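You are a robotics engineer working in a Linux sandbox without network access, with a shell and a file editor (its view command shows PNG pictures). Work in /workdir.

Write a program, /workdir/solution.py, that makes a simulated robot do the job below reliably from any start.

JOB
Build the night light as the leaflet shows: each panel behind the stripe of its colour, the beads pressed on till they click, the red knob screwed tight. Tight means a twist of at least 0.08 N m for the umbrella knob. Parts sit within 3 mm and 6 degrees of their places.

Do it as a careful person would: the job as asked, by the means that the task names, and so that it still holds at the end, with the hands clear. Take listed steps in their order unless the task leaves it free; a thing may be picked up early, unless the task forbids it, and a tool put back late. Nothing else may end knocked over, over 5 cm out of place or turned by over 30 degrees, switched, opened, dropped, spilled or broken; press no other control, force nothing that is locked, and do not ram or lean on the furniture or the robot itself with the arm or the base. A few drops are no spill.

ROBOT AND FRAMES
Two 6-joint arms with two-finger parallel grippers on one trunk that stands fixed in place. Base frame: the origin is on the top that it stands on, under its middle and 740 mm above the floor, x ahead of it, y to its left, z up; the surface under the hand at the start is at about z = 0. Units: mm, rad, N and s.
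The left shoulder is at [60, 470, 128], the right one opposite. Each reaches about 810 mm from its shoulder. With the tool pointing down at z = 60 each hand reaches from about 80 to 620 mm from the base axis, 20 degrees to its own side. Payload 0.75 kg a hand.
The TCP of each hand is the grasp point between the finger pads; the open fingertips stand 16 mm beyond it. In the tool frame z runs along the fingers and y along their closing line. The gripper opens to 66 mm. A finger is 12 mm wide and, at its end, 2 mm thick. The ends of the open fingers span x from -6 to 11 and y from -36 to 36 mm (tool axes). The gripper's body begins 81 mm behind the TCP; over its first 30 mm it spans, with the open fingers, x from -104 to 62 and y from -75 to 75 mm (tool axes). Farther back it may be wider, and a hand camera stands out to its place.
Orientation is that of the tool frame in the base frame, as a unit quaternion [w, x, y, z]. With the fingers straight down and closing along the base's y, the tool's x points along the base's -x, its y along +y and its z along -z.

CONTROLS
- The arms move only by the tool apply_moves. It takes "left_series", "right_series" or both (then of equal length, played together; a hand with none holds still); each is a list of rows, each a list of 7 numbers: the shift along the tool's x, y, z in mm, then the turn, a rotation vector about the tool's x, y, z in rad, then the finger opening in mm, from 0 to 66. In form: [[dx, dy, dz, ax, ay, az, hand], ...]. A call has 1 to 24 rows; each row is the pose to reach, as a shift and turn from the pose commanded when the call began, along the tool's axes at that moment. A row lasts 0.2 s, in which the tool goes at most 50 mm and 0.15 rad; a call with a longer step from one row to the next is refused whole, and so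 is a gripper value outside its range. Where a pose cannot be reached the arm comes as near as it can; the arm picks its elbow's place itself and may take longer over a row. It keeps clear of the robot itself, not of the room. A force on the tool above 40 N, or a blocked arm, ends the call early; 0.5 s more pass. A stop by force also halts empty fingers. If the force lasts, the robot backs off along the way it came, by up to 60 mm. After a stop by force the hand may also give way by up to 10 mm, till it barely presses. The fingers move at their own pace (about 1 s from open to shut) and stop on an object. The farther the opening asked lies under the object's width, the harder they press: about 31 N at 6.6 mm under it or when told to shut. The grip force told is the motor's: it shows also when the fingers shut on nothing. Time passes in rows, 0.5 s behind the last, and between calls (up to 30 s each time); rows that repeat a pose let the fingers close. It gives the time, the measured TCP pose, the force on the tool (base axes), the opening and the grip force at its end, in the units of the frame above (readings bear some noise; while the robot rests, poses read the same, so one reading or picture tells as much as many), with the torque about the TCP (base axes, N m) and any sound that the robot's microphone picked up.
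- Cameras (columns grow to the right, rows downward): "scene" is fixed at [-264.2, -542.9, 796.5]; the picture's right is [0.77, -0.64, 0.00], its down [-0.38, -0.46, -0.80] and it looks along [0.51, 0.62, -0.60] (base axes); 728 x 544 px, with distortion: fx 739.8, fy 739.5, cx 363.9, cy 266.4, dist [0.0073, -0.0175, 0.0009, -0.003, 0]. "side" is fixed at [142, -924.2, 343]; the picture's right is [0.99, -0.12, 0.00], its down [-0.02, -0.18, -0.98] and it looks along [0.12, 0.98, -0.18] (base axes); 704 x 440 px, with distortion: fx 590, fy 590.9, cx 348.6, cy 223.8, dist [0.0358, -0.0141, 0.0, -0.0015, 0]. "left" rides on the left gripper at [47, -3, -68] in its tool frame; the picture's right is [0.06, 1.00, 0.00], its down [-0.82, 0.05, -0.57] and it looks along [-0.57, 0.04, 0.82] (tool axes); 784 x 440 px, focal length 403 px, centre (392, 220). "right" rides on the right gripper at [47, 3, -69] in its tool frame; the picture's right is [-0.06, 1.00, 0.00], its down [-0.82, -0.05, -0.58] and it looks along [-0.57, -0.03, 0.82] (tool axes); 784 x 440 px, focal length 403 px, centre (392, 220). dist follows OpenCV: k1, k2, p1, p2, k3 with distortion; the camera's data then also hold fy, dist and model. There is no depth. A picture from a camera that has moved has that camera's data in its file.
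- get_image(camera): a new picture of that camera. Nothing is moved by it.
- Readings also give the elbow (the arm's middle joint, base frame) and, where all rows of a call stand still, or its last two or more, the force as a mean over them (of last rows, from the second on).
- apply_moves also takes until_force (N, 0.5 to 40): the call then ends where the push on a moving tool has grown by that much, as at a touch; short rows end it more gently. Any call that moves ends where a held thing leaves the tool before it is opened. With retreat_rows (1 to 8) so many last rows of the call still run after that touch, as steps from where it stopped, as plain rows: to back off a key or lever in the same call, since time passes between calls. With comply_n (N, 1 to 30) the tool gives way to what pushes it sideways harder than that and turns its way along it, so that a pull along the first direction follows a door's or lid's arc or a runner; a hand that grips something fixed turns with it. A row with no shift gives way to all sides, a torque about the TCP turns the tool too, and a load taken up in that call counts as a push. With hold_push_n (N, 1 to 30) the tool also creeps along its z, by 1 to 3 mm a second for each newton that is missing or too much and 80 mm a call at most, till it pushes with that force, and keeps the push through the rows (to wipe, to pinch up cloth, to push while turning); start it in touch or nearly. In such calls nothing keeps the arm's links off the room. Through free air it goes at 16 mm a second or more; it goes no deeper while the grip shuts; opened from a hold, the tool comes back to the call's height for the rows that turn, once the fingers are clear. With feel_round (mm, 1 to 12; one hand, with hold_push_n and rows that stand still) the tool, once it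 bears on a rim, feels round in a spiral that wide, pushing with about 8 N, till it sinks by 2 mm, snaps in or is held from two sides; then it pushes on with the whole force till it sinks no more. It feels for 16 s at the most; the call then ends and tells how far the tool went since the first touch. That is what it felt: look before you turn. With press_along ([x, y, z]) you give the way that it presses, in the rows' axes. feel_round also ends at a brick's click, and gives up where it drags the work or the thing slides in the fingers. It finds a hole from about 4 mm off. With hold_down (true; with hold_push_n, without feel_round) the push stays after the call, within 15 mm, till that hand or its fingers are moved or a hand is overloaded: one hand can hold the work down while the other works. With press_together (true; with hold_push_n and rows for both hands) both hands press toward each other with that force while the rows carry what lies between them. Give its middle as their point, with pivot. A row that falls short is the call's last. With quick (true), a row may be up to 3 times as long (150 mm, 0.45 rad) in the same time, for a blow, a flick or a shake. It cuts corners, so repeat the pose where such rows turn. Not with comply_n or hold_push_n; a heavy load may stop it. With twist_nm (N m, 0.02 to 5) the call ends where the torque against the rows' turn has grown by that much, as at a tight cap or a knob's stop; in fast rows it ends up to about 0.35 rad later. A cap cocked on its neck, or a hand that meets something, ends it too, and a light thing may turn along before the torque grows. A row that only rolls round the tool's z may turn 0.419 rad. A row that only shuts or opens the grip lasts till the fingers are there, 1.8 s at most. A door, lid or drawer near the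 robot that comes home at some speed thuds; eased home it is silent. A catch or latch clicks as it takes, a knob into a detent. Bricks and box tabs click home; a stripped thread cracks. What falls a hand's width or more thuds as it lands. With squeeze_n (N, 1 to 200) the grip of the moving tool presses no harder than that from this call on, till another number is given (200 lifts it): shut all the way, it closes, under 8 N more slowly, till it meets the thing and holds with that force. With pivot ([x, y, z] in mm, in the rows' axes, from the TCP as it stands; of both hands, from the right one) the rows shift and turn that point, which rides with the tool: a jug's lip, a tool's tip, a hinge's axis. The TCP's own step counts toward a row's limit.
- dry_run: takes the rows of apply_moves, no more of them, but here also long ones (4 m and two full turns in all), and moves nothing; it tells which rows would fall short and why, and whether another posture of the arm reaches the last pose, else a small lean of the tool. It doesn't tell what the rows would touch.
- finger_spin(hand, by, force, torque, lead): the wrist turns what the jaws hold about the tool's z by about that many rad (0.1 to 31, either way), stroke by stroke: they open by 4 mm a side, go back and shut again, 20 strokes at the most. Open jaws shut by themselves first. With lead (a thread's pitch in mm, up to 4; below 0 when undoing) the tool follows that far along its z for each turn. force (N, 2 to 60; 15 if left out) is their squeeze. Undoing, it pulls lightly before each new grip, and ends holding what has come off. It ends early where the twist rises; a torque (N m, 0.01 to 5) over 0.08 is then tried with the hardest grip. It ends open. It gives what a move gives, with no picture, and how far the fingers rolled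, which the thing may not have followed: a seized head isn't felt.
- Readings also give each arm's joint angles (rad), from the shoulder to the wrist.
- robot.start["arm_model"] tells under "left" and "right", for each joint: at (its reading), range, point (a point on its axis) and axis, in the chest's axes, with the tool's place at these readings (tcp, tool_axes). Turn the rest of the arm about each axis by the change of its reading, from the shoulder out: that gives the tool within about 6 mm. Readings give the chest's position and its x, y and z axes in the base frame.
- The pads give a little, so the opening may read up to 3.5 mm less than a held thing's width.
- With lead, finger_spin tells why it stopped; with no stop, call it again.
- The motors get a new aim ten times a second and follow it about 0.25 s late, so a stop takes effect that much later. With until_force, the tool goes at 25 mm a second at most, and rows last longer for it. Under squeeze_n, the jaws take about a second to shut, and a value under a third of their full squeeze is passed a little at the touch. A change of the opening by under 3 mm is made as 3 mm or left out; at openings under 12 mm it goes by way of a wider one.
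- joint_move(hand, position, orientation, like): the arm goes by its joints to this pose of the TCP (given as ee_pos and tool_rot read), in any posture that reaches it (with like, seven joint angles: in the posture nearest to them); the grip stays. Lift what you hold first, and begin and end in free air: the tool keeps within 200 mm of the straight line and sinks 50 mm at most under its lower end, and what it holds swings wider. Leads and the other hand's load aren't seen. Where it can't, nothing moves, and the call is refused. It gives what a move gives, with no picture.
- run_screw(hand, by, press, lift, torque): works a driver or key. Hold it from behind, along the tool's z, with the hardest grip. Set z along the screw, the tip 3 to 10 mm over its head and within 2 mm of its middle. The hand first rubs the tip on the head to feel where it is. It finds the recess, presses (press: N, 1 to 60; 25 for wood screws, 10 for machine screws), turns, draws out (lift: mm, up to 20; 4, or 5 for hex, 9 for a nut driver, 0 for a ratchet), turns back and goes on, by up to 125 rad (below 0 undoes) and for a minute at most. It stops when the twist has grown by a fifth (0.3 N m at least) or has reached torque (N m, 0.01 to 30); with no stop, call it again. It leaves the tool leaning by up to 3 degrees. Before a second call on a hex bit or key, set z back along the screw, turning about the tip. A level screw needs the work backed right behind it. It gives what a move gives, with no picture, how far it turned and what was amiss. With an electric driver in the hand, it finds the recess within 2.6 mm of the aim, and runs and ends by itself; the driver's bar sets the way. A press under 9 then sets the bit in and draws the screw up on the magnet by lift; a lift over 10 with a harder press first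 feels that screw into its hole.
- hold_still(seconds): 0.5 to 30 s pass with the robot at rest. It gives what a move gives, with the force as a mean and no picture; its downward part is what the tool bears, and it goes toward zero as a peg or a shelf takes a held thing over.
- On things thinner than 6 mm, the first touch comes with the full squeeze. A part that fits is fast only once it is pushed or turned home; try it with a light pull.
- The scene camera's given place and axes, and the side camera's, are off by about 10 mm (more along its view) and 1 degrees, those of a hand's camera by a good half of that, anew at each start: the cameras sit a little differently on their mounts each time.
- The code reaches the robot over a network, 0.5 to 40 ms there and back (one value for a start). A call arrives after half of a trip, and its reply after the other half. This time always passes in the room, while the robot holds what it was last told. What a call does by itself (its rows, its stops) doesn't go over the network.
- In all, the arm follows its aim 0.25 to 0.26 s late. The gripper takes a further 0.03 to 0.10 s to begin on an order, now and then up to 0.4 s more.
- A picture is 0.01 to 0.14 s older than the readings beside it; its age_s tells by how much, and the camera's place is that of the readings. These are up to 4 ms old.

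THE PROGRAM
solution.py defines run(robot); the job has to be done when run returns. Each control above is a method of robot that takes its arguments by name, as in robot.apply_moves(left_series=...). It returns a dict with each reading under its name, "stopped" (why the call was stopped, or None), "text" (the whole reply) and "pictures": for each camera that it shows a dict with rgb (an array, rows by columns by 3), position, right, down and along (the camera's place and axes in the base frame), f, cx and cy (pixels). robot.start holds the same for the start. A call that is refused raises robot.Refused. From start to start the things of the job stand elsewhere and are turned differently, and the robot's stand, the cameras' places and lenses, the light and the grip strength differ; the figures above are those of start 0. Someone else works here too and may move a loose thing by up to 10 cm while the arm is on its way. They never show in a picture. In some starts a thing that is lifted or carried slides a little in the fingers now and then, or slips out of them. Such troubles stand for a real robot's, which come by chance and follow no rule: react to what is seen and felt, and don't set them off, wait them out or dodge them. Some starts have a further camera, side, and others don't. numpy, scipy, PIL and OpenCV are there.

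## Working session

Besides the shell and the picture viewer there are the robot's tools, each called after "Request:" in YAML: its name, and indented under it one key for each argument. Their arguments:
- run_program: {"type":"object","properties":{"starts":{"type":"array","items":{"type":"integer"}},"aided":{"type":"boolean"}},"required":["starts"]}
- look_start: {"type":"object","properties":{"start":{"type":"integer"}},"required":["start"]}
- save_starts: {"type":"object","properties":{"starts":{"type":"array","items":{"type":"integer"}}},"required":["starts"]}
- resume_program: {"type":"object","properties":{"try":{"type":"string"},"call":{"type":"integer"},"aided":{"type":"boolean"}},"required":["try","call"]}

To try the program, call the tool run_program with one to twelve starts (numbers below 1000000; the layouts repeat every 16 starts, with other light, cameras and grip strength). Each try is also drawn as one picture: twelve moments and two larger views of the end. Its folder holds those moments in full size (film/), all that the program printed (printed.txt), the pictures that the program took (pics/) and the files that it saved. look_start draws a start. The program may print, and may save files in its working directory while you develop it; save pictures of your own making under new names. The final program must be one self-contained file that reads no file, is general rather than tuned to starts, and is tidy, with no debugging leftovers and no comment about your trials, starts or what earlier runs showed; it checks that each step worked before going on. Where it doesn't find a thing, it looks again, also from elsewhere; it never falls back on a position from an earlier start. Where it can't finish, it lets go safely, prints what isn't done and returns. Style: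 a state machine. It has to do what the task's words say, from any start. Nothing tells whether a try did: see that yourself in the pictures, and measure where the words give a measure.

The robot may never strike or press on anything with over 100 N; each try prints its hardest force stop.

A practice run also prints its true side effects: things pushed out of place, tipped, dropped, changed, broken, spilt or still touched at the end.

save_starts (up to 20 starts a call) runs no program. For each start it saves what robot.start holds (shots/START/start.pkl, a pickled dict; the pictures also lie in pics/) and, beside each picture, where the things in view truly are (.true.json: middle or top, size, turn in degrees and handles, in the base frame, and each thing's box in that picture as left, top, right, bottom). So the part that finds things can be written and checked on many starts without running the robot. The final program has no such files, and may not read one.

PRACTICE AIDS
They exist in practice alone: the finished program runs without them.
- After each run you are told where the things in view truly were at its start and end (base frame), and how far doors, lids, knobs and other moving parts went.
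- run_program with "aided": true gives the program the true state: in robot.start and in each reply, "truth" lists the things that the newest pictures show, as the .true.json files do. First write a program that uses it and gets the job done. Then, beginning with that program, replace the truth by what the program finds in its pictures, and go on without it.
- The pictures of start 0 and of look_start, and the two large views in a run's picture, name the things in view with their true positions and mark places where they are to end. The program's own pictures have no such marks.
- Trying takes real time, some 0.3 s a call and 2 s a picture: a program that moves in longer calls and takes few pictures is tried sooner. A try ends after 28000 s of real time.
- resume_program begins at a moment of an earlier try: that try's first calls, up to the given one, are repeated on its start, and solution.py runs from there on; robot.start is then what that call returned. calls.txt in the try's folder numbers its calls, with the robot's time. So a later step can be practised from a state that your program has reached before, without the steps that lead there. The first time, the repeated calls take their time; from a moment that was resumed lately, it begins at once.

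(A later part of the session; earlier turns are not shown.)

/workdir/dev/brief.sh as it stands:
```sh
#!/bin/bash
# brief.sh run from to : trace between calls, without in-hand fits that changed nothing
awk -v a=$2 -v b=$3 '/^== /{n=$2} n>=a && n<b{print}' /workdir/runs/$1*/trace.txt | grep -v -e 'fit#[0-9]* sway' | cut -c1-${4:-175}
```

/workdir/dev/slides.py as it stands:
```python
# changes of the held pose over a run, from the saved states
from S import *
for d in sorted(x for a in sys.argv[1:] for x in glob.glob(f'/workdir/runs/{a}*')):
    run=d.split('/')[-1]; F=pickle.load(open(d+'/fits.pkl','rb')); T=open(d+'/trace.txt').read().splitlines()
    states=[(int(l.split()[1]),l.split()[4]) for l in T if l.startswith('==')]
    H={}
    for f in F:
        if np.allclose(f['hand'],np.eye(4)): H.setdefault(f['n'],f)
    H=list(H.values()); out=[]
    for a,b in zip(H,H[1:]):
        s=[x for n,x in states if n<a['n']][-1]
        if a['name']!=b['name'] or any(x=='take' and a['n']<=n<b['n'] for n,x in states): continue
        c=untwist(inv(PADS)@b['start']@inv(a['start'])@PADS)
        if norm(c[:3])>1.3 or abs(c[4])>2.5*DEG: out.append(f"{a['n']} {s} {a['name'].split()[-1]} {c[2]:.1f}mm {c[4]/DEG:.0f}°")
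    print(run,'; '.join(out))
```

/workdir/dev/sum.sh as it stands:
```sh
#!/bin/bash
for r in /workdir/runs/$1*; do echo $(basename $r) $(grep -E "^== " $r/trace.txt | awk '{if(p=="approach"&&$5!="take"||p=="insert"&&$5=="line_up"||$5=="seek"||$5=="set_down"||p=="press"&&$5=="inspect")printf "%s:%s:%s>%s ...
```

Request:
run_program:
  starts: [97,98,99,100,101,102,103,104,105,106,107,108]

```text
start 97: the program ran to its end; ended at 779 s after 538 calls; force stops 0; side effects: none; picture: runs/033_start97/film.png
truly, at the start (base frame, mm): battery light middle [105.0, 133.0, 21.0], turned 27.0 degrees; corner post middle [222.0, 315.0, 64.0], turned -90.0 degrees; corner post middle [274.0, 315.0, 64.0], turned -90.0 degrees; corner post middle [326.0, 315.0, 64.0], turned -90.0 degrees; corner post middle [378.0, 315.0, 64.0], turned -90.0 degrees; side panel middle [321.0, 410.0, 48.0], turned -90.0 degrees; side panel middle [237.0, 410.0, 48.0], turned -90.0 degrees; side panel middle [363.0, 410.0, 48.0], turned -90.0 degrees; side panel middle [279.0, 410.0, 48.0], turned -90.0 degrees; roof plate middle [386.0, -17.0, 15.0], turned 90.0 degrees; cap bead middle [155.0, 296.0, 9.0], turned -121.0 degrees; cap bead middle [178.0, 250.0, 9.0], turned 36.0 degrees; cap bead middle [182.0, 87.0, 9.0], turned -100.0 degrees; cap bead middle [165.0, 202.0, 9.0], turned 27.0 degrees; umbrella knob middle [161.0, -38.0, 18.0], turned -102.0 degrees; paint case middle [310.0, -445.0, 26.0], turned -90.0 degrees
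truly, at the end (base frame, mm): battery light middle [300.0, 185.0, 26.0], turned 68.0 degrees; corner post middle [343.0, 226.0, 66.0], turned -91.0 degrees; corner post middle [259.0, 228.0, 66.0], turned -91.0 degrees; corner post middle [257.0, 144.0, 66.0], turned -91.0 degrees; corner post middle [341.0, 142.0, 66.0], turned -91.0 degrees; side panel middle [342.0, 184.0, 63.0], turned 89.0 degrees; side panel middle [301.0, 227.0, 63.0], turned -2.0 degrees; side panel middle [299.0, 143.0, 63.0], turned -2.0 degrees; side panel middle [258.0, 186.0, 63.0], turned -92.0 degrees; roof plate middle [300.0, 185.0, 123.0], turned 90.0 degrees; cap bead middle [343.0, 226.0, 123.0], turned -94.0 degrees; cap bead middle [341.0, 142.0, 123.0], turned 141.0 degrees; cap bead middle [259.0, 228.0, 123.0], turned -71.0 degrees; cap bead middle [257.0, 144.0, 123.0], turned 86.0 degrees; umbrella knob middle [300.0, 185.0, 147.0], turned -61.0 degrees; paint case middle [310.0, -445.0, 26.0], turned -90.0 degrees
The night light is built.
left 0 calls 538 sim 779.4 real 1117

start 98: the program ran to its end; ended at 752 s after 528 calls; force stops 0; side effects: none; picture: runs/033_start98/film.png
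truly, at the start (base frame, mm): battery light middle [209.0, 111.0, 21.0], turned 148.0 degrees; corner post middle [222.0, 365.0, 64.0], turned -90.0 degrees; corner post middle [274.0, 365.0, 64.0], turned -90.0 degrees; corner post middle [326.0, 365.0, 64.0], turned -90.0 degrees; corner post middle [378.0, 365.0, 64.0], turned -90.0 degrees; side panel middle [321.0, 460.0, 48.0], turned -90.0 degrees; side panel middle [237.0, 460.0, 48.0], turned -90.0 degrees; side panel middle [363.0, 460.0, 48.0], turned -90.0 degrees; side panel middle [279.0, 460.0, 48.0], turned -90.0 degrees; roof plate middle [350.0, 13.0, 15.0], turned 24.0 degrees; cap bead middle [127.0, 343.0, 9.0], turned 121.0 degrees; cap bead middle [196.0, 266.0, 9.0], turned -102.0 degrees; cap bead middle [145.0, 197.0, 9.0], turned -96.0 degrees; cap bead middle [140.0, 259.0, 9.0], turned 72.0 degrees; umbrella knob middle [136.0, 40.0, 18.0], turned -103.0 degrees; paint case middle [310.0, -395.0, 26.0], turned -90.0 degrees
truly, at the end (base frame, mm): battery light middle [301.0, 235.0, 26.0], turned 177.0 degrees; corner post middle [343.0, 276.0, 66.0], turned -91.0 degrees; corner post middle [259.0, 278.0, 66.0], turned -91.0 degrees; corner post middle [257.0, 194.0, 66.0], turned 179.0 degrees; corner post middle [341.0, 192.0, 66.0], turned -91.0 degrees; side panel middle [342.0, 234.0, 63.0], turned 88.0 degrees; side panel middle [301.0, 277.0, 63.0], turned -2.0 degrees; side panel middle [299.0, 193.0, 63.0], turned -2.0 degrees; side panel middle [258.0, 236.0, 63.0], turned 88.0 degrees; roof plate middle [300.0, 235.0, 123.0], turned -2.0 degrees; cap bead middle [257.0, 194.0, 123.0], turned 135.0 degrees; cap bead middle [341.0, 192.0, 123.0], turned -86.0 degrees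; cap bead middle [343.0, 276.0, 123.0], turned -52.0 degrees; cap bead middle [259.0, 278.0, 123.0], turned 102.0 degrees; umbrella knob middle [300.0, 235.0, 147.0], turned -63.0 degrees; paint case middle [310.0, -395.0, 26.0], turned -90.0 degrees
The night light is built.
left 0 calls 528 sim 751.6 real 1049

start 99: the program ran to its end; ended at 915 s after 560 calls; force stops 0; side effects: none; picture: runs/033_start99/film.png
truly, at the start (base frame, mm): battery light middle [137.0, 156.0, 21.0], turned -86.0 degrees; corner post middle [222.0, 315.0, 64.0], turned -90.0 degrees; corner post middle [274.0, 315.0, 64.0], turned -90.0 degrees; corner post middle [326.0, 315.0, 64.0], turned -90.0 degrees; corner post middle [378.0, 315.0, 64.0], turned -90.0 degrees; side panel middle [321.0, 410.0, 48.0], turned -90.0 degrees; side panel middle [237.0, 410.0, 48.0], turned -90.0 degrees; side panel middle [363.0, 410.0, 48.0], turned -90.0 degrees; side panel middle [279.0, 410.0, 48.0], turned -90.0 degrees; roof plate middle [360.0, -39.0, 15.0], turned -38.0 degrees; cap bead middle [138.0, 293.0, 9.0], turned 159.0 degrees; cap bead middle [176.0, 253.0, 9.0], turned -82.0 degrees; cap bead middle [183.0, 148.0, 9.0], turned -63.0 degrees; cap bead middle [184.0, 105.0, 9.0], turned -95.0 degrees; umbrella knob middle [223.0, 37.0, 18.0], turned -109.0 degrees; paint case middle [310.0, -445.0, 26.0], turned -90.0 degrees
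truly, at the end (base frame, mm): corner post middle [343.0, 226.0, 66.0], turned -89.0 degrees; corner post middle [259.0, 228.0, 66.0], turned -89.0 degrees; corner post middle [257.0, 144.0, 66.0], turned -91.0 degrees; corner post middle [341.0, 142.0, 66.0], turned -91.0 degrees; side panel middle [342.0, 183.0, 63.0], turned -91.0 degrees; side panel middle [301.0, 227.0, 63.0], turned -1.0 degrees; side panel middle [299.0, 143.0, 63.0], turned -1.0 degrees; side panel middle [258.0, 185.0, 63.0], turned -91.0 degrees; roof plate middle [300.0, 185.0, 123.0], turned -1.0 degrees; cap bead middle [343.0, 226.0, 123.0], turned -172.0 degrees; cap bead middle [259.0, 228.0, 123.0], turned 9.0 degrees; cap bead middle [341.0, 142.0, 123.0], turned -4.0 degrees; cap bead middle [257.0, 144.0, 123.0], turned -50.0 degrees; umbrella knob middle [300.0, 185.0, 147.0], turned -91.0 degrees; paint case middle [310.0, -445.0, 26.0], turned -90.0 degrees; leaflet middle [551.0, 292.0, 133.0], turned -97.0 degrees
The night light is built.
left 0 calls 560 sim 915.0 real 1178

start 100: the program ran to its end; ended at 834 s after 574 calls; force stops 0; side effects: none; picture: runs/033_start100/film.png
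truly, at the start (base frame, mm): battery light middle [107.0, 82.0, 21.0], turned -42.0 degrees; corner post middle [222.0, 315.0, 64.0], turned -90.0 degrees; corner post middle [274.0, 315.0, 64.0], turned -90.0 degrees; corner post middle [326.0, 315.0, 64.0], turned -90.0 degrees; corner post middle [378.0, 315.0, 64.0], turned -90.0 degrees; side panel middle [321.0, 410.0, 48.0], turned -90.0 degrees; side panel middle [237.0, 410.0, 48.0], turned -90.0 degrees; side panel middle [363.0, 410.0, 48.0], turned -90.0 degrees; side panel middle [279.0, 410.0, 48.0], turned -90.0 degrees; roof plate middle [355.0, -53.0, 15.0], turned -103.0 degrees; cap bead middle [162.0, 251.0, 9.0], turned -113.0 degrees; cap bead middle [152.0, 144.0, 9.0], turned 88.0 degrees; cap bead middle [293.0, 78.0, 9.0], turned -87.0 degrees; cap bead middle [177.0, 61.0, 9.0], turned -84.0 degrees; umbrella knob middle [208.0, 6.0, 18.0], turned -100.0 degrees; paint case middle [310.0, -445.0, 26.0], turned -90.0 degrees
truly, at the end (base frame, mm): battery light middle [300.0, 185.0, 26.0], turned -59.0 degrees; corner post middle [343.0, 226.0, 66.0], turned -91.0 degrees; corner post middle [259.0, 228.0, 66.0], turned -89.0 degrees; corner post middle [257.0, 144.0, 66.0], turned -91.0 degrees; corner post middle [341.0, 142.0, 66.0], turned -91.0 degrees; side panel middle [342.0, 184.0, 63.0], turned 88.0 degrees; side panel middle [302.0, 227.0, 63.0], turned -2.0 degrees; side panel middle [300.0, 143.0, 63.0], turned -2.0 degrees; side panel middle [258.0, 186.0, 63.0], turned -92.0 degrees; roof plate middle [301.0, 185.0, 123.0], turned -91.0 degrees; cap bead middle [257.0, 144.0, 123.0], turned -39.0 degrees; cap bead middle [343.0, 226.0, 123.0], turned 124.0 degrees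; cap bead middle [341.0, 142.0, 123.0], turned -88.0 degrees; cap bead middle [259.0, 228.0, 123.0], turned -69.0 degrees; umbrella knob middle [301.0, 185.0, 147.0], turned -76.0 degrees; paint case middle [310.0, -445.0, 26.0], turned -90.0 degrees
The night light is built.
left 0 calls 574 sim 833.8 real 1114

start 101: the program ran to its end; ended at 874 s after 542 calls; force stops 0; side effects: none; picture: runs/033_start101/film.png
truly, at the start (base frame, mm): battery light middle [142.0, 75.0, 21.0], turned -85.0 degrees; corner post middle [222.0, 315.0, 64.0], turned -90.0 degrees; corner post middle [274.0, 315.0, 64.0], turned -90.0 degrees; corner post middle [326.0, 315.0, 64.0], turned -90.0 degrees; corner post middle [378.0, 315.0, 64.0], turned -90.0 degrees; side panel middle [321.0, 410.0, 48.0], turned -90.0 degrees; side panel middle [237.0, 410.0, 48.0], turned -90.0 degrees; side panel middle [363.0, 410.0, 48.0], turned -90.0 degrees; side panel middle [279.0, 410.0, 48.0], turned -90.0 degrees; roof plate middle [476.0, -53.0, 15.0], turned -103.0 degrees; cap bead middle [138.0, 249.0, 9.0], turned -83.0 degrees; cap bead middle [177.0, 236.0, 9.0], turned -61.0 degrees; cap bead middle [148.0, 165.0, 9.0], turned 156.0 degrees; cap bead middle [268.0, 71.0, 9.0], turned -82.0 degrees; umbrella knob middle [225.0, -12.0, 18.0], turned 126.0 degrees; paint case middle [310.0, -445.0, 26.0], turned -90.0 degrees
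truly, at the end (base frame, mm): battery light middle [301.0, 185.0, 26.0], turned -51.0 degrees; corner post middle [343.0, 226.0, 66.0], turned -91.0 degrees; corner post middle [259.0, 228.0, 66.0], turned -90.0 degrees; corner post middle [257.0, 144.0, 66.0], turned -91.0 degrees; corner post middle [341.0, 142.0, 66.0], turned -91.0 degrees; side panel middle [342.0, 184.0, 63.0], turned 89.0 degrees; side panel middle [301.0, 227.0, 63.0], turned 178.0 degrees; side panel middle [300.0, 143.0, 63.0], turned 179.0 degrees; side panel middle [258.0, 186.0, 63.0], turned -91.0 degrees; roof plate middle [300.0, 185.0, 123.0], turned -90.0 degrees; cap bead middle [259.0, 228.0, 123.0], turned -53.0 degrees; cap bead middle [257.0, 144.0, 123.0], turned 10.0 degrees; cap bead middle [343.0, 226.0, 123.0], turned -175.0 degrees; cap bead middle [341.0, 142.0, 123.0], turned -68.0 degrees; umbrella knob middle [300.0, 185.0, 147.0], turned 149.0 degrees; paint case middle [310.0, -445.0, 26.0], turned -90.0 degrees
The night light is built.
left 0 calls 542 sim 873.6 real 1165

start 102: the program ran to its end; ended at 857 s after 536 calls; force stops 0; side effects: none; picture: runs/033_start102/film.png
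truly, at the start (base frame, mm): battery light middle [135.0, 112.0, 21.0], turned -79.0 degrees; corner post middle [222.0, 315.0, 64.0], turned -90.0 degrees; corner post middle [274.0, 315.0, 64.0], turned -90.0 degrees; corner post middle [326.0, 315.0, 64.0], turned -90.0 degrees; corner post middle [378.0, 315.0, 64.0], turned -90.0 degrees; side panel middle [321.0, 410.0, 48.0], turned -90.0 degrees; side panel middle [237.0, 410.0, 48.0], turned -90.0 degrees; side panel middle [363.0, 410.0, 48.0], turned -90.0 degrees; side panel middle [279.0, 410.0, 48.0], turned -90.0 degrees; roof plate middle [313.0, -85.0, 15.0], turned -80.0 degrees; cap bead middle [139.0, 195.0, 9.0], turned 108.0 degrees; cap bead middle [157.0, 231.0, 9.0], turned 12.0 degrees; cap bead middle [294.0, 48.0, 9.0], turned -105.0 degrees; cap bead middle [205.0, 39.0, 9.0], turned -70.0 degrees; umbrella knob middle [144.0, 32.0, 18.0], turned 157.0 degrees; paint case middle [310.0, -445.0, 26.0], turned -90.0 degrees
truly, at the end (base frame, mm): battery light middle [300.0, 185.0, 26.0], turned -49.0 degrees; corner post middle [343.0, 226.0, 66.0], turned -91.0 degrees; corner post middle [259.0, 227.0, 66.0], turned -89.0 degrees; corner post middle [257.0, 144.0, 66.0], turned -91.0 degrees; corner post middle [341.0, 142.0, 66.0], turned -91.0 degrees; side panel middle [342.0, 183.0, 63.0], turned 88.0 degrees; side panel middle [302.0, 227.0, 63.0], turned -1.0 degrees; side panel middle [299.0, 143.0, 63.0], turned -2.0 degrees; side panel middle [258.0, 185.0, 63.0], turned -92.0 degrees; roof plate middle [301.0, 185.0, 123.0], turned -91.0 degrees; cap bead middle [343.0, 226.0, 123.0], turned 136.0 degrees; cap bead middle [341.0, 142.0, 123.0], turned 87.0 degrees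; cap bead middle [257.0, 144.0, 123.0], turned -102.0 degrees; cap bead middle [259.0, 227.0, 123.0], turned -55.0 degrees; umbrella knob middle [301.0, 185.0, 147.0], turned -168.0 degrees; paint case middle [310.0, -445.0, 26.0], turned -90.0 degrees
The night light is built.
left 0 calls 536 sim 857.0 real 1117

start 103: the program ran to its end; ended at 874 s after 578 calls; force stops 0; side effects: none; picture: runs/033_start103/film.png
truly, at the start (base frame, mm): battery light middle [125.0, 131.0, 21.0], turned -89.0 degrees; corner post middle [222.0, 315.0, 64.0], turned -90.0 degrees; corner post middle [274.0, 315.0, 64.0], turned -90.0 degrees; corner post middle [326.0, 315.0, 64.0], turned -90.0 degrees; corner post middle [378.0, 315.0, 64.0], turned -90.0 degrees; side panel middle [321.0, 410.0, 48.0], turned -90.0 degrees; side panel middle [237.0, 410.0, 48.0], turned -90.0 degrees; side panel middle [363.0, 410.0, 48.0], turned -90.0 degrees; side panel middle [279.0, 410.0, 48.0], turned -90.0 degrees; roof plate middle [446.0, -35.0, 15.0], turned -154.0 degrees; cap bead middle [188.0, 392.0, 9.0], turned 152.0 degrees; cap bead middle [149.0, 198.0, 9.0], turned -128.0 degrees; cap bead middle [159.0, 254.0, 9.0], turned -93.0 degrees; cap bead middle [268.0, 15.0, 9.0], turned -110.0 degrees; umbrella knob middle [130.0, 54.0, 18.0], turned -81.0 degrees; night light base middle [300.0, 185.0, 9.0], turned -90.0 degrees
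truly, at the end (base frame, mm): battery light middle [299.0, 185.0, 26.0], turned -61.0 degrees; corner post middle [343.0, 226.0, 66.0], turned -90.0 degrees; corner post middle [259.0, 228.0, 66.0], turned -91.0 degrees; corner post middle [257.0, 144.0, 66.0], turned -92.0 degrees; corner post middle [341.0, 142.0, 66.0], turned -91.0 degrees; side panel middle [342.0, 183.0, 63.0], turned 88.0 degrees; side panel middle [302.0, 226.0, 63.0], turned -1.0 degrees; side panel middle [300.0, 143.0, 63.0], turned -2.0 degrees; side panel middle [258.0, 185.0, 63.0], turned -91.0 degrees; roof plate middle [300.0, 184.0, 123.0], turned 179.0 degrees; cap bead middle [259.0, 228.0, 123.0], turned 135.0 degrees; cap bead middle [257.0, 144.0, 123.0], turned -115.0 degrees; cap bead middle [341.0, 142.0, 123.0], turned -4.0 degrees; cap bead middle [343.0, 226.0, 123.0], turned -80.0 degrees; umbrella knob middle [300.0, 184.0, 147.0], turned -46.0 degrees; paint case middle [310.0, -445.0, 26.0], turned -90.0 degrees
The night light is built.
left 0 calls 578 sim 873.9 real 1171

start 104: the program ran to its end; ended at 820 s after 545 calls; force stops 0; side effects: none; picture: runs/033_start104/film.png
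truly, at the start (base frame, mm): battery light middle [153.0, 63.0, 21.0], turned -114.0 degrees; corner post middle [222.0, 315.0, 64.0], turned -90.0 degrees; corner post middle [274.0, 315.0, 64.0], turned -90.0 degrees; corner post middle [326.0, 315.0, 64.0], turned -90.0 degrees; corner post middle [378.0, 315.0, 64.0], turned -90.0 degrees; side panel middle [321.0, 410.0, 48.0], turned -90.0 degrees; side panel middle [237.0, 410.0, 48.0], turned -90.0 degrees; side panel middle [363.0, 410.0, 48.0], turned -90.0 degrees; side panel middle [279.0, 410.0, 48.0], turned -90.0 degrees; roof plate middle [470.0, -54.0, 15.0], turned -176.0 degrees; cap bead middle [86.0, 279.0, 9.0], turned 115.0 degrees; cap bead middle [162.0, 242.0, 9.0], turned -73.0 degrees; cap bead middle [162.0, 176.0, 9.0], turned -123.0 degrees; cap bead middle [263.0, 10.0, 9.0], turned 86.0 degrees; umbrella knob middle [217.0, -48.0, 18.0], turned -70.0 degrees; night light base middle [300.0, 185.0, 9.0], turned -90.0 degrees
truly, at the end (base frame, mm): battery light middle [301.0, 184.0, 26.0], turned -83.0 degrees; corner post middle [343.0, 226.0, 66.0], turned -90.0 degrees; corner post middle [259.0, 226.0, 66.0], turned -89.0 degrees; corner post middle [258.0, 143.0, 66.0], turned -90.0 degrees; corner post middle [343.0, 142.0, 66.0], turned -91.0 degrees; side panel middle [343.0, 184.0, 63.0], turned 90.0 degrees; side panel middle [302.0, 226.0, 63.0], turned -1.0 degrees; side panel middle [301.0, 142.0, 63.0], turned 0.0 degrees; side panel middle [258.0, 185.0, 63.0], turned -90.0 degrees; roof plate middle [301.0, 184.0, 123.0], turned 180.0 degrees; cap bead middle [259.0, 226.0, 123.0], turned 145.0 degrees; cap bead middle [343.0, 142.0, 123.0], turned 17.0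 degrees; cap bead middle [258.0, 143.0, 123.0], turned -48.0 degrees; cap bead middle [343.0, 226.0, 123.0], turned 116.0 degrees; umbrella knob middle [301.0, 184.0, 147.0], turned -45.0 degrees; paint case middle [310.0, -445.0, 26.0], turned -90.0 degrees
pink panel, take: the part has shifted in the fingers
The night light is built.
left 0 calls 545 sim 819.5 real 1128

start 105: the program ran to its end; ended at 759 s after 539 calls; force stops 0; side effects: none; picture: runs/033_start105/film.png
truly, at the start (base frame, mm): battery light middle [232.0, 54.0, 21.0], turned -83.0 degrees; corner post middle [222.0, 315.0, 64.0], turned -90.0 degrees; corner post middle [274.0, 315.0, 64.0], turned -90.0 degrees; corner post middle [326.0, 315.0, 64.0], turned -90.0 degrees; corner post middle [378.0, 315.0, 64.0], turned -90.0 degrees; side panel middle [321.0, 410.0, 48.0], turned -90.0 degrees; side panel middle [237.0, 410.0, 48.0], turned -90.0 degrees; side panel middle [363.0, 410.0, 48.0], turned -90.0 degrees; side panel middle [279.0, 410.0, 48.0], turned -90.0 degrees; roof plate middle [376.0, -70.0, 15.0], turned 37.0 degrees; cap bead middle [110.0, 193.0, 9.0], turned 155.0 degrees; cap bead middle [167.0, 225.0, 9.0], turned -86.0 degrees; cap bead middle [198.0, 262.0, 9.0], turned -104.0 degrees; cap bead middle [185.0, 110.0, 9.0], turned -64.0 degrees; umbrella knob middle [141.0, 42.0, 18.0], turned -126.0 degrees; night light base middle [300.0, 185.0, 9.0], turned -90.0 degrees
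truly, at the end (base frame, mm): battery light middle [300.0, 184.0, 26.0], turned -67.0 degrees; corner post middle [343.0, 226.0, 66.0], turned -91.0 degrees; corner post middle [259.0, 228.0, 66.0], turned -91.0 degrees; corner post middle [257.0, 144.0, 66.0], turned -90.0 degrees; corner post middle [341.0, 142.0, 66.0], turned -91.0 degrees; side panel middle [342.0, 185.0, 63.0], turned 88.0 degrees; side panel middle [302.0, 227.0, 63.0], turned -2.0 degrees; side panel middle [300.0, 143.0, 63.0], turned -2.0 degrees; side panel middle [258.0, 187.0, 63.0], turned -92.0 degrees; roof plate middle [300.0, 185.0, 123.0], turned 88.0 degrees; cap bead middle [343.0, 226.0, 123.0], turned -177.0 degrees; cap bead middle [259.0, 228.0, 123.0], turned -11.0 degrees; cap bead middle [341.0, 142.0, 123.0], turned -74.0 degrees; cap bead middle [257.0, 144.0, 123.0], turned -21.0 degrees; umbrella knob middle [300.0, 185.0, 147.0], turned -107.0 degrees; paint case middle [310.0, -445.0, 26.0], turned -90.0 degrees
The night light is built.
left 0 calls 539 sim 758.9 real 1040

start 106: the program ran to its end; ended at 859 s after 549 calls; force stops 0; side effects: none; picture: runs/033_start106/film.png
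truly, at the start (base frame, mm): battery light middle [124.0, 168.0, 21.0], turned -108.0 degrees; corner post middle [222.0, 315.0, 64.0], turned -90.0 degrees; corner post middle [274.0, 315.0, 64.0], turned -90.0 degrees; corner post middle [326.0, 315.0, 64.0], turned -90.0 degrees; corner post middle [378.0, 315.0, 64.0], turned -90.0 degrees; side panel middle [321.0, 410.0, 48.0], turned -90.0 degrees; side panel middle [237.0, 410.0, 48.0], turned -90.0 degrees; side panel middle [363.0, 410.0, 48.0], turned -90.0 degrees; side panel middle [279.0, 410.0, 48.0], turned -90.0 degrees; roof plate middle [360.0, -44.0, 15.0], turned -160.0 degrees; cap bead middle [115.0, 260.0, 9.0], turned -126.0 degrees; cap bead middle [173.0, 252.0, 9.0], turned -101.0 degrees; cap bead middle [137.0, 222.0, 9.0], turned 76.0 degrees; cap bead middle [170.0, 90.0, 9.0], turned -79.0 degrees; umbrella knob middle [211.0, -13.0, 18.0], turned -95.0 degrees; paint case middle [310.0, -445.0, 26.0], turned -90.0 degrees
truly, at the end (base frame, mm): battery light middle [299.0, 185.0, 26.0], turned -81.0 degrees; corner post middle [343.0, 226.0, 66.0], turned -91.0 degrees; corner post middle [259.0, 228.0, 66.0], turned -91.0 degrees; corner post middle [257.0, 144.0, 66.0], turned -91.0 degrees; corner post middle [341.0, 142.0, 66.0], turned -91.0 degrees; side panel middle [342.0, 184.0, 63.0], turned 88.0 degrees; side panel middle [300.0, 227.0, 63.0], turned -2.0 degrees; side panel middle [299.0, 143.0, 63.0], turned -2.0 degrees; side panel middle [258.0, 186.0, 63.0], turned -92.0 degrees; roof plate middle [300.0, 186.0, 123.0], turned 179.0 degrees; cap bead middle [343.0, 226.0, 123.0], turned -96.0 degrees; cap bead middle [341.0, 142.0, 123.0], turned -12.0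 degrees; cap bead middle [259.0, 228.0, 123.0], turned 106.0 degrees; cap bead middle [257.0, 144.0, 123.0], turned -49.0 degrees; umbrella knob middle [300.0, 186.0, 147.0], turned -60.0 degrees; paint case middle [310.0, -445.0, 26.0], turned -90.0 degrees
The night light is built.
left 0 calls 549 sim 859.3 real 1158

start 107: the program ran to its end; ended at 858 s after 573 calls; force stops 0; side effects: none; picture: runs/033_start107/film.png
truly, at the start (base frame, mm): battery light middle [137.0, 110.0, 21.0], turned -60.0 degrees; corner post middle [222.0, 315.0, 64.0], turned -90.0 degrees; corner post middle [274.0, 315.0, 64.0], turned -90.0 degrees; corner post middle [326.0, 315.0, 64.0], turned -90.0 degrees; corner post middle [378.0, 315.0, 64.0], turned -90.0 degrees; side panel middle [321.0, 410.0, 48.0], turned -90.0 degrees; side panel middle [237.0, 410.0, 48.0], turned -90.0 degrees; side panel middle [363.0, 410.0, 48.0], turned -90.0 degrees; side panel middle [279.0, 410.0, 48.0], turned -90.0 degrees; roof plate middle [345.0, -11.0, 15.0], turned -16.0 degrees; cap bead middle [156.0, 245.0, 9.0], turned -54.0 degrees; cap bead middle [196.0, 246.0, 9.0], turned -70.0 degrees; cap bead middle [153.0, 181.0, 9.0], turned 96.0 degrees; cap bead middle [208.0, 81.0, 9.0], turned -88.0 degrees; umbrella knob middle [226.0, 28.0, 18.0], turned -80.0 degrees; paint case middle [310.0, -445.0, 26.0], turned -90.0 degrees
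truly, at the end (base frame, mm): battery light middle [300.0, 185.0, 26.0], turned -13.0 degrees; corner post middle [343.0, 226.0, 66.0], turned -91.0 degrees; corner post middle [259.0, 228.0, 66.0], turned -91.0 degrees; corner post middle [257.0, 144.0, 66.0], turned -91.0 degrees; corner post middle [341.0, 142.0, 66.0], turned -91.0 degrees; side panel middle [342.0, 184.0, 63.0], turned 88.0 degrees; side panel middle [301.0, 227.0, 63.0], turned -2.0 degrees; side panel middle [299.0, 143.0, 63.0], turned -2.0 degrees; side panel middle [258.0, 186.0, 63.0], turned -92.0 degrees; roof plate middle [300.0, 185.0, 123.0], turned -1.0 degrees; cap bead middle [259.0, 228.0, 123.0], turned -40.0 degrees; cap bead middle [341.0, 142.0, 123.0], turned -70.0 degrees; cap bead middle [343.0, 226.0, 123.0], turned 124.0 degrees; cap bead middle [257.0, 144.0, 123.0], turned -73.0 degrees; umbrella knob middle [300.0, 185.0, 147.0], turned -61.0 degrees; paint case middle [310.0, -445.0, 26.0], turned -90.0 degrees
pink panel, take: the part has shifted in the fingers
The night light is built.
left 0 calls 573 sim 857.6 real 1173

start 108: the program ran to its end; ended at 822 s after 548 calls; force stops 0; side effects: none; picture: runs/033_start108/film.png
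truly, at the start (base frame, mm): battery light middle [130.0, 139.0, 21.0], turned -65.0 degrees; corner post middle [222.0, 315.0, 64.0], turned -90.0 degrees; corner post middle [274.0, 315.0, 64.0], turned -90.0 degrees; corner post middle [326.0, 315.0, 64.0], turned -90.0 degrees; corner post middle [378.0, 315.0, 64.0], turned -90.0 degrees; side panel middle [321.0, 410.0, 48.0], turned -90.0 degrees; side panel middle [237.0, 410.0, 48.0], turned -90.0 degrees; side panel middle [363.0, 410.0, 48.0], turned -90.0 degrees; side panel middle [279.0, 410.0, 48.0], turned -90.0 degrees; roof plate middle [348.0, -31.0, 15.0], turned -23.0 degrees; cap bead middle [124.0, 215.0, 9.0], turned -75.0 degrees; cap bead middle [197.0, 207.0, 9.0], turned -105.0 degrees; cap bead middle [189.0, 73.0, 9.0], turned -101.0 degrees; cap bead middle [217.0, 25.0, 9.0], turned -102.0 degrees; umbrella knob middle [155.0, -12.0, 18.0], turned -116.0 degrees; paint case middle [310.0, -445.0, 26.0], turned -90.0 degrees
truly, at the end (base frame, mm): battery light middle [300.0, 184.0, 26.0], turned -35.0 degrees; corner post middle [343.0, 226.0, 66.0], turned -91.0 degrees; corner post middle [259.0, 228.0, 66.0], turned -91.0 degrees; corner post middle [257.0, 144.0, 66.0], turned -91.0 degrees; corner post middle [341.0, 142.0, 66.0], turned -91.0 degrees; side panel middle [342.0, 184.0, 63.0], turned 88.0 degrees; side panel middle [300.0, 227.0, 63.0], turned -2.0 degrees; side panel middle [298.0, 143.0, 63.0], turned -2.0 degrees; side panel middle [258.0, 186.0, 63.0], turned -92.0 degrees; roof plate middle [299.0, 185.0, 123.0], turned -1.0 degrees; cap bead middle [259.0, 228.0, 123.0], turned -46.0 degrees; cap bead middle [341.0, 142.0, 123.0], turned -106.0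 degrees; cap bead middle [257.0, 144.0, 123.0], turned -71.0 degrees; cap bead middle [343.0, 226.0, 123.0], turned -75.0 degrees; umbrella knob middle [299.0, 185.0, 147.0], turned -92.0 degrees; paint case middle [310.0, -445.0, 26.0], turned -90.0 degrees
The night light is built.
left 0 calls 548 sim 821.5 real 1104
```

```bash
cd /workdir/dev; sh sum.sh 033; python3 slides.py 033 2>&1 | tail -20
```

```text
033_start100 spins 4
033_start101 spins 5
033_start102 spins 5
033_start103 spins 4
033_start104 spins 4
033_start105 480:bead:insert>line_up spins 3
033_start106 spins 5
033_start107 499:bead:insert>line_up spins 5
033_start108 spins 4
033_start97 315:roof:choose>seek spins 3
033_start98 spins 3
033_start99 35:light:approach>choose 35:light:choose>seek spins 5
033_start100 
033_start101 
033_start102 155 bring post 2.2mm -0°; 222 bring panel 0.9mm 3°; 291 bring panel 1.0mm 3°; 355 bring bead 1.5mm -0°
033_start103 279 take panel 2.0mm 1°
033_start104 266 take panel 1.3mm 0°; 302 take panel 2.9mm 7°
033_start105 262 line_up panel 1.7mm 0°
033_start106 343 bring roof 6.5mm 0°
033_start107 315 take panel 6.4mm 2°
033_start108 
033_start97 
033_start98 201 bring panel 1.9mm 3°; 237 bring panel 1.4mm 4°
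033_start99 
```

```bash
cd /workdir/dev; bash brief.sh 033_start105 452 492 170 | grep -v locate_held; echo; bash brief.sh 033_start107 480 512 170 | grep -v locate_held; grep "^plate" ../runs/033_start97/trace.txt | cut -c1-700;  bash brief.sh 033_start97 310 335 170
```

```text
== 457 t=475 real=735 advance bead 2
== 457 t=475 real=735 choose bead 3
== 457 t=475 real=736 approach bead 3
  move#458 travel x12 to [191.7 293.3  53.4] err [ 0.62  0.31  1.33 -0.04 -0.31 -0.32] F [0.6 0.1 3.3] gap 35.1
    fit#460 locate bead v1 s0.97 n71 [-0.11 -1.72 -0.49 -0.02 -0.03 -0.  ]
    fit#460 locate bead v1 s0.97 n71 [-0.1  -0.62 -0.54 -0.03 -0.03 -0.  ]
    fit#460 locate bead v1 s0.97 n71 [-0.1  -0.62 -0.54 -0.03 -0.03 -0.  ]
== 460 t=480 real=740 take bead 3
  move#461 take x3 to [191.6 270.3  26.1] err [ 0.43  0.5   0.2  -0.   -0.1   0.02] F [0.7 0.6 2.4] gap 35.1
    fit#462 refit bead v1 s0.93 n68 [ 0.37  0.12 -0.84  0.01 -0.02 -0.  ]
  move#463 take x2 to [191.9 265.9  21.1] err [ 2.78 -0.85  1.57 -0.12 -0.43  0.16] F [-1.8  1.5  2.2] gap 35.1
  move#464 take x1 to [191.9 265.9  21.1] err [ 1.63 -0.9   0.24 -0.16 -0.34 -0.04] F [ 0.7 -0.8  1.4] gap 35.1
    fit#465 refit bead v1 s0.93 n68 [-0.39 -0.07 -0.85  0.02 -0.02 -0.  ]
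  move#468 get_clear x2 to [191.6 264.9  43.3] err [ 1.71 -0.78  0.17  0.11 -0.01  0.24] F [-0.1 -0.1 -3.3] gap 14.9
== 469 t=486 real=749 bring bead 3
  move#470 travel x17 to [333.8 148.4 161.2] err [-0.67  0.31 -0.56  0.11  0.22 -0.1 ] F [-2.6  3.7 -0.7] gap 14.9 off [-0.76  0.35 24.43]
    fit#472 within roof v1 s1.00 n39 [ 0.15 -0.67  0.29 -0.07  0.11  0.05]
== 472 t=492 real=756 line_up bead 3
  move#473 line_up x2 to [334.5 148.6 155.2] err [-1.07  0.53 -0.21 -0.17 -0.08 -0.2 ] F [-0.2  0.4  3.3] gap 14.9 off [-1.05  0.46 18.8 ]
  move#474 line_up x2 to [334.5 148.6 149.7] err [-0.53  0.64  0.02 -0.12 -0.07 -0.04] F [0.  0.5 2.6] gap 14.9 off [-0.51  0.6  13.53]
    fit#475 within roof v1 s1.00 n43 [ 0.26  0.39  0.27  0.    0.02 -0.  ]
== 475 t=493 real=758 insert bead 3
  move#476 lower_to x2 to [334.1 148.9 143.1] err [-0.25  0.22  2.56 -0.39 -0.2   0.11] F [-1.2  3.2  6.4] gap 14.9 off [-0.17  0.08  9.59]
    fit#477 within roof v1 s1.00 n40 [-0.53 -0.52  0.33  0.06  0.05  0.05]
  move#478 lower_to7 x1 to [334.7 148.4 143.2] err [-1.23  0.44  2.34 -0.19 -0.09 -0.13] F [-2.1  1.7 10.3] gap 14.9 off [-1.2   0.36  9.35]
    fit#479 within roof v1 s1.00 n43 [-0.13  0.47  0.43 -0.04 -0.03 -0.17]
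  move#480 insert x2 to [333.7 148.5 155.2] err [-0.12  0.79 -1.29  0.13  0.04  0.01] F [ 0.1 -0.4 -4.3] gap 14.9 off [-0.46  1.18 17.7 ]
== 480 t=496 real=764 line_up bead 3
  move#481 line_up x1 to [334.1 148.1 155.2] err [-0.02  0.21 -1.2   0.09  0.35  0.05] F [-3.3  3.7 -1.1] gap 14.9 off [-0.15  0.25 17.79]
  move#482 line_up x2 to [334.1 148.1 149.7] err [ 0.67  0.3  -0.27  0.31  0.4   0.24] F [0.7 0.8 3.1] gap 14.9 off [ 0.53  0.42 13.2 ]
    fit#483 within roof v1 s1.00 n40 [ 0.35 -0.24  0.29  0.01  0.09  0.08]
== 483 t=498 real=766 insert bead 3
  move#484 lower_to x2 to [334.4 148.6 143.1] err [-0.63 -0.79  0.12  0.11  0.4  -0.3 ] F [0.5 0.6 2.6] gap 14.9 off [-0.8  -0.75  7.1 ]
    fit#485 within roof v1 s1.00 n45 [0.17 0.3  0.31 0.02 0.04 0.02]
  move#486 lower_to x2 to [334.1 148.7 137.1] err [-0.58 -0.48 -0.49 -0.03  0.33 -0.25] F [0.8 0.3 3.8] gap 14.9 off [-0.72 -0.5   0.51]
    fit#487 within roof v1 s0.83 n69 [-0.57 -0.11  0.04 -0.07 -0.04 -0.01]
    fit#487 within roof v1 s0.83 n69 [ 0.2  -0.12  0.02 -0.08 -0.04 -0.  ]
  move#488 lower_to x1 to [334.2 148.1 136.1] err [ 0.06 -0.29  0.41  0.23 -0.21 -0.18] F [ 3.  -3.3  0.7] gap 14.9 off [ 0.13 -0.2   0.7 ]
    fit#489 within roof v1 s0.70 n71 [ 0.31 -0.28  0.41 -0.   -0.07  0.07]
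    fit#489 within roof v1 s0.80 n71 [ 0.03  0.29  0.24 -0.   -0.05  0.07]
  move#490 let_go x1 to [334.4 147.8 136.8] err [-0.05  0.24 -0.29  0.11 -0.04 -0.05] F [-1.4  0.  -0.7] gap 14.9 off [-0.34 -0.1   0.56]
  move#492 let_go x4 to [320.2 171.8 169.5] err [-0.03 -0.86 -1.07  0.15 -0.11  0.01] F [ 4.1 -3.8 -0.5] gap 34.9

== 480 t=483 real=789 take bead 3
  move#481 take x4 to [191.6 245.6  27.4] err [-0.17 -0.75  0.3  -0.04  0.07  0.16] F [-0.1 -0.8  3.3] gap 35.1
    fit#482 refit bead v1 s0.72 n78 [ 0.02 -0.18 -0.97 -0.08 -0.01  0.  ]
  move#483 take x2 to [194.7 243.7  21.4] err [-0.23 -0.09 -0.36  0.07 -0.09  0.04] F [-0.9  0.6  2.6] gap 35.1
    fit#484 refit bead v1 s0.69 n78 [ 0.39  0.12 -1.37 -0.07 -0.02  0.  ]
  move#487 get_clear x2 to [194.9 243.3  42.5] err [ 1.08 -0.99  0.15 -0.17 -0.07  0.  ] F [ 0.1 -0.7 -4.9] gap 14.8
== 488 t=488 real=796 bring bead 3
  move#489 travel x14 to [337.5 139.8 161.5] err [ 0.13 -0.35 -1.26  0.26  0.19 -0.09] F [-2.8  4.1 -0.2] gap 14.8 off [ 0.06 -0.25 23.73]
    fit#491 within roof v1 s0.96 n53 [ 0.29 -0.26  0.23 -0.1   0.12  0.13]
== 491 t=493 real=803 line_up bead 3
  move#492 line_up x1 to [337.8 140.2 155. ] err [-0.42  0.97  1.67 -0.18  0.17  0.04] F [-1.2 -0.2  1.8] gap 14.8 off [-0.49  0.9  20.67]
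  move#493 line_up x3 to [337.8 140.2 149.5] err [ 0.05  0.82  0.45 -0.09  0.17  0.23] F [0.  0.3 3.1] gap 14.8 off [-0.01  0.79 13.95]
    fit#494 within roof v1 s0.98 n42 [-0.46 -0.28  0.05 -0.04 -0.01 -0.01]
== 494 t=495 real=805 insert bead 3
  move#495 lower_to x2 to [338.1 139.8 142.7] err [ 0.15  0.53  2.68 -0.25 -0.21 -0.16] F [ 0.5 -0.2  5.6] gap 14.8 off [0.23 0.43 9.69]
    fit#496 within roof v1 s1.00 n39 [-0.45 -0.69  0.2  -0.07 -0.01 -0.06]
  move#497 lower_to7 x1 to [338.7 139.3 142.8] err [-0.9   1.43  2.1  -0.08 -0.15 -0.13] F [-2.2  2.5 10.8] gap 14.8 off [-0.85  1.39  9.11]
    fit#498 within roof v1 s0.98 n45 [ 0.45  0.59 -0.07  0.03 -0.08 -0.04]
  move#499 insert x2 to [338.1 140.2 154.4] err [ 0.03  0.86  0.44  0.13 -0.08  0.  ] F [ 0.9 -0.6 -4.3] gap 14.8 off [ 0.06  1.35 19.44]
== 499 t=498 real=811 line_up bead 3
  move#500 line_up x1 to [338.1 139.7 154.4] err [ 0.08  0.75  1.63 -0.02 -0.   -0.  ] F [-2.3  3.   0. ] gap 14.8 off [ 0.08  0.74 20.63]
  move#501 line_up x3 to [338.1 139.7 148.9] err [-0.03  1.11 -0.28  0.07 -0.04  0.16] F [1.  0.4 3.4] gap 14.8 off [-0.01  1.14 13.22]
    fit#502 within roof v1 s1.00 n45 [ 0.39  0.28 -0.08 -0.   -0.    0.01]
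== 502 t=500 real=813 insert bead 3
  move#503 lower_to x2 to [337.8 140.1 142.4] err [ 0.06  0.22  0.1  -0.19 -0.07  0.27] F [ 1.1 -1.2  2.8] gap 14.8 off [0.09 0.16 7.1 ]
    fit#504 within roof v1 s0.96 n50 [-0.15 -0.04  0.22  0.06  0.05 -0.11]
  move#505 lower_to x2 to [337.7 139.9 136.7] err [-0.03 -0.11  0.13 -0.05 -0.12  0.21] F [ 0.4 -0.5  3.8] gap 14.8 off [ 0.01 -0.12  1.13]
    fit#506 within roof v1 s0.69 n59 [-0.2   0.22  0.22 -0.01  0.03 -0.09]
    fit#506 within roof v1 s0.82 n60 [ 0.18 -0.23 -0.14 -0.09 -0.05 -0.02]
  move#507 lower_to x1 to [337.9 139.2 135.7] err [-0.41  0.16  0.16 -0.27 -0.02  0.09] F [-0.1 -1.2  3.9] gap 14.8 off [-0.4   0.06  0.46]
    fit#508 within roof v1 s0.77 n65 [ 0.01  0.14  0.06 -0.01 -0.04 -0.07]
    fit#508 within roof v1 s0.77 n65 [ 0.01  0.14  0.06 -0.01 -0.04 -0.07]
  move#509 let_go x1 to [337.7 138.9 136. ] err [-0.49  0.46 -0.29  0.15 -0.   -0.19] F [-1.1  1.6  0.5] gap 14.8 off [-0.57  0.09  0.22]
  move#511 let_go x4 to [319.  149.4 173.4] err [ 0.52 -0.11 -1.24  0.23 -0.1   0.24] F [ 0.5 -0.7 -3.5] gap 34.7
== 511 t=506 real=825 inspect bead 3
    fit#512 within roof v1 s0.93 n44 [ 0.17 -0.52  0.13 -0.03  0.09  0.09]
    fit#512 locate_over bead v1 s0.96 n78 [-0.52 -0.18 -0.54 -0.05 -0.02  0.  ]
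    fit#512 locate_over bead v1 s0.95 n78 [-1.35  0.7   1.32 -0.3  -0.13 -0.  ]
plate [301.32 183.38  18.  ] -0.07052236340362522 [('light', [106.0, 132.0]), ('post', [276.0, 313.0]), ('post', [380.0, 313.0]), ('post', [224.0, 314.0]), ('post', [328.0, 313.0]), ('blue panel', [323.0, 408.0]), ('green panel', [239.0, 408.0]), ('yellow panel', [281.0, 408.0]), ('pink panel', [365.0, 408.0]), ('roof', None), ('bead', [156.0, 294.0]), ('bead', [180.0, 249.0]), ('bead', [167.0, 200.0]), ('bead', [183.0, 86.0]), ('knob', [161.0, -39.0])]
== 314 t=352 real=582 inspect pink panel 3
    fit#315 within other v1 s0.72 n597 [ 0.2   0.   -0.53 -0.07 -0.18  0.05]
    fit#315 within other v1 s0.72 n597 [ 0.2   0.   -0.53 -0.07 -0.18  0.05]
    fit#315 locate_over pink panel v1 s0.85 n65 [-0.48 -0.42  0.21  0.05 -0.04 -0.05]
    fit#315 locate_over pink panel v1 s0.82 n45 [ 0.   -0.18  0.25  0.2  -0.28 -0.08]
    fit#315 splayed post v1 s0.78 n208 [-0.11  0.3  -0.36  0.18  0.12 -0.09]
    fit#315 splayed post v1 s0.80 n248 [ 0.34  0.04 -0.79  0.07  0.42 -1.72]
== 315 t=352 real=583 advance pink panel 3
== 315 t=352 real=583 choose roof 0
== 315 t=352 real=583 seek roof 0
  move#316 travel x8 to [254.5  53.1 240. ] err [ 0.43 -0.3   0.58  0.01 -0.01  0.23] F [-3.4  6.1 -2.4] gap 65.9
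  move#319 travel x24 to [355.8 117.6 260. ] err [ 0.2   0.27 -0.57  0.17 -0.11 -0.42] F [-5.9  6.7 -4.8] gap 65.9
  move#322 travel x12 to [337.2 310.  220. ] err [ 1.19  0.53 -1.03 -0.05 -0.18  0.22] F [ 3.  -1.7  1.1] gap 65.9
  move#325 travel x20 to [254.5  53.1 280. ] err [ 0.43  0.74 -0.46 -0.14 -0.02  0.36] F [-4.2  7.1 -3.7] gap 65.9
== 327 t=374 real=604 choose roof 0
== 327 t=374 real=606 approach roof 0
  move#328 travel x13 to [382.9 -14.6  63.4] err [ 0.62  0.28 -2.04  0.18  0.21 -0.28] F [-0.3 -0.9  2.2] gap 42.8
    fit#330 locate roof v1 s0.88 n256 [ 0.39 -0.11  0.39 -0.12  0.28 -0.  ]
    fit#330 locate roof v1 s0.88 n256 [ 0.39 -0.11  0.39 -0.12  0.28 -0.  ]
    fit#330 locate roof v1 s0.88 n256 [ 0.39 -0.11  0.39 -0.12  0.28 -0.  ]
== 330 t=382 real=613 take roof 0
  move#331 take x3 to [387.5 -18.6  32.3] err [-2.71  2.04 -1.75  0.56  0.32  0.01] F [-2.1  3.2  2.8] gap 42.8
    fit#332 refit roof v1 s0.87 n256 [ 0.26  0.1  -0.07 -0.05 -0.03  0.02]
  move#333 take x2 to [388.6 -19.4  25.4] err [-1.18  0.06 -0.53  0.23  0.22 -0.01] F [-4.7  7.4  0.1] gap 42.8
    fit#334 refit roof v1 s0.87 n250 [-0.16 -0.12 -0.15 -0.03 -0.03  0.01]
    fit#336 locate_held roof v1 s0.76 n220 [-0.28  0.03 -0.09 -0.01 -0.09 -0.05]
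    fit#336 locate_held roof v1 s0.79 n221 [-0.24  0.05 -0.19  0.02 -0.12 -0.07]
    fit#336 locate_held roof v1 s0.81 n221 [-0.4   0.07 -0.13  0.03 -0.05 -0.05]
    fit#336 locate_held roof v1 s0.81 n221 [-0.33  0.07  0.26  0.03 -0.05 -0.05]
    fit#336 locate_held roof v1 s0.81 n221 [-0.33  0.07  0.26  0.03 -0.05 -0.05]
    fit#336 locate_held roof v1 s0.81 n221 [-0.33  0.07  0.26  0.03 -0.05 -0.05]
  move#337 get_clear x2 to [388.  -19.4  47. ] err [-0.45  0.39 -0.25 -0.04  0.04  0.16] F [ 1.1 -0.8 -4.8] gap 22.7
    fit#338 locate_held roof v1 s0.83 n220 [-0.1   0.03 -0.01  0.04  0.01 -0.01]
    fit#338 locate_held roof v1 s0.84 n221 [-0.1   0.03 -0.01  0.04  0.02 -0.  ]
    fit#338 locate_held roof v1 s0.84 n221 [-0.14  0.04 -0.01  0.05  0.06 -0.  ]
    fit#338 locate_held roof v1 s0.84 n221 [-0.14  0.04 -0.01  0.05  0.06 -0.  ]
    fit#338 locate_held roof v1 s0.84 n221 [-0.14  0.04 -0.01  0.05  0.06 -0.  ]
    fit#338 locate_held roof v1 s0.84 n221 [-0.14  0.04 -0.01  0.05  0.06 -0.  ]
```

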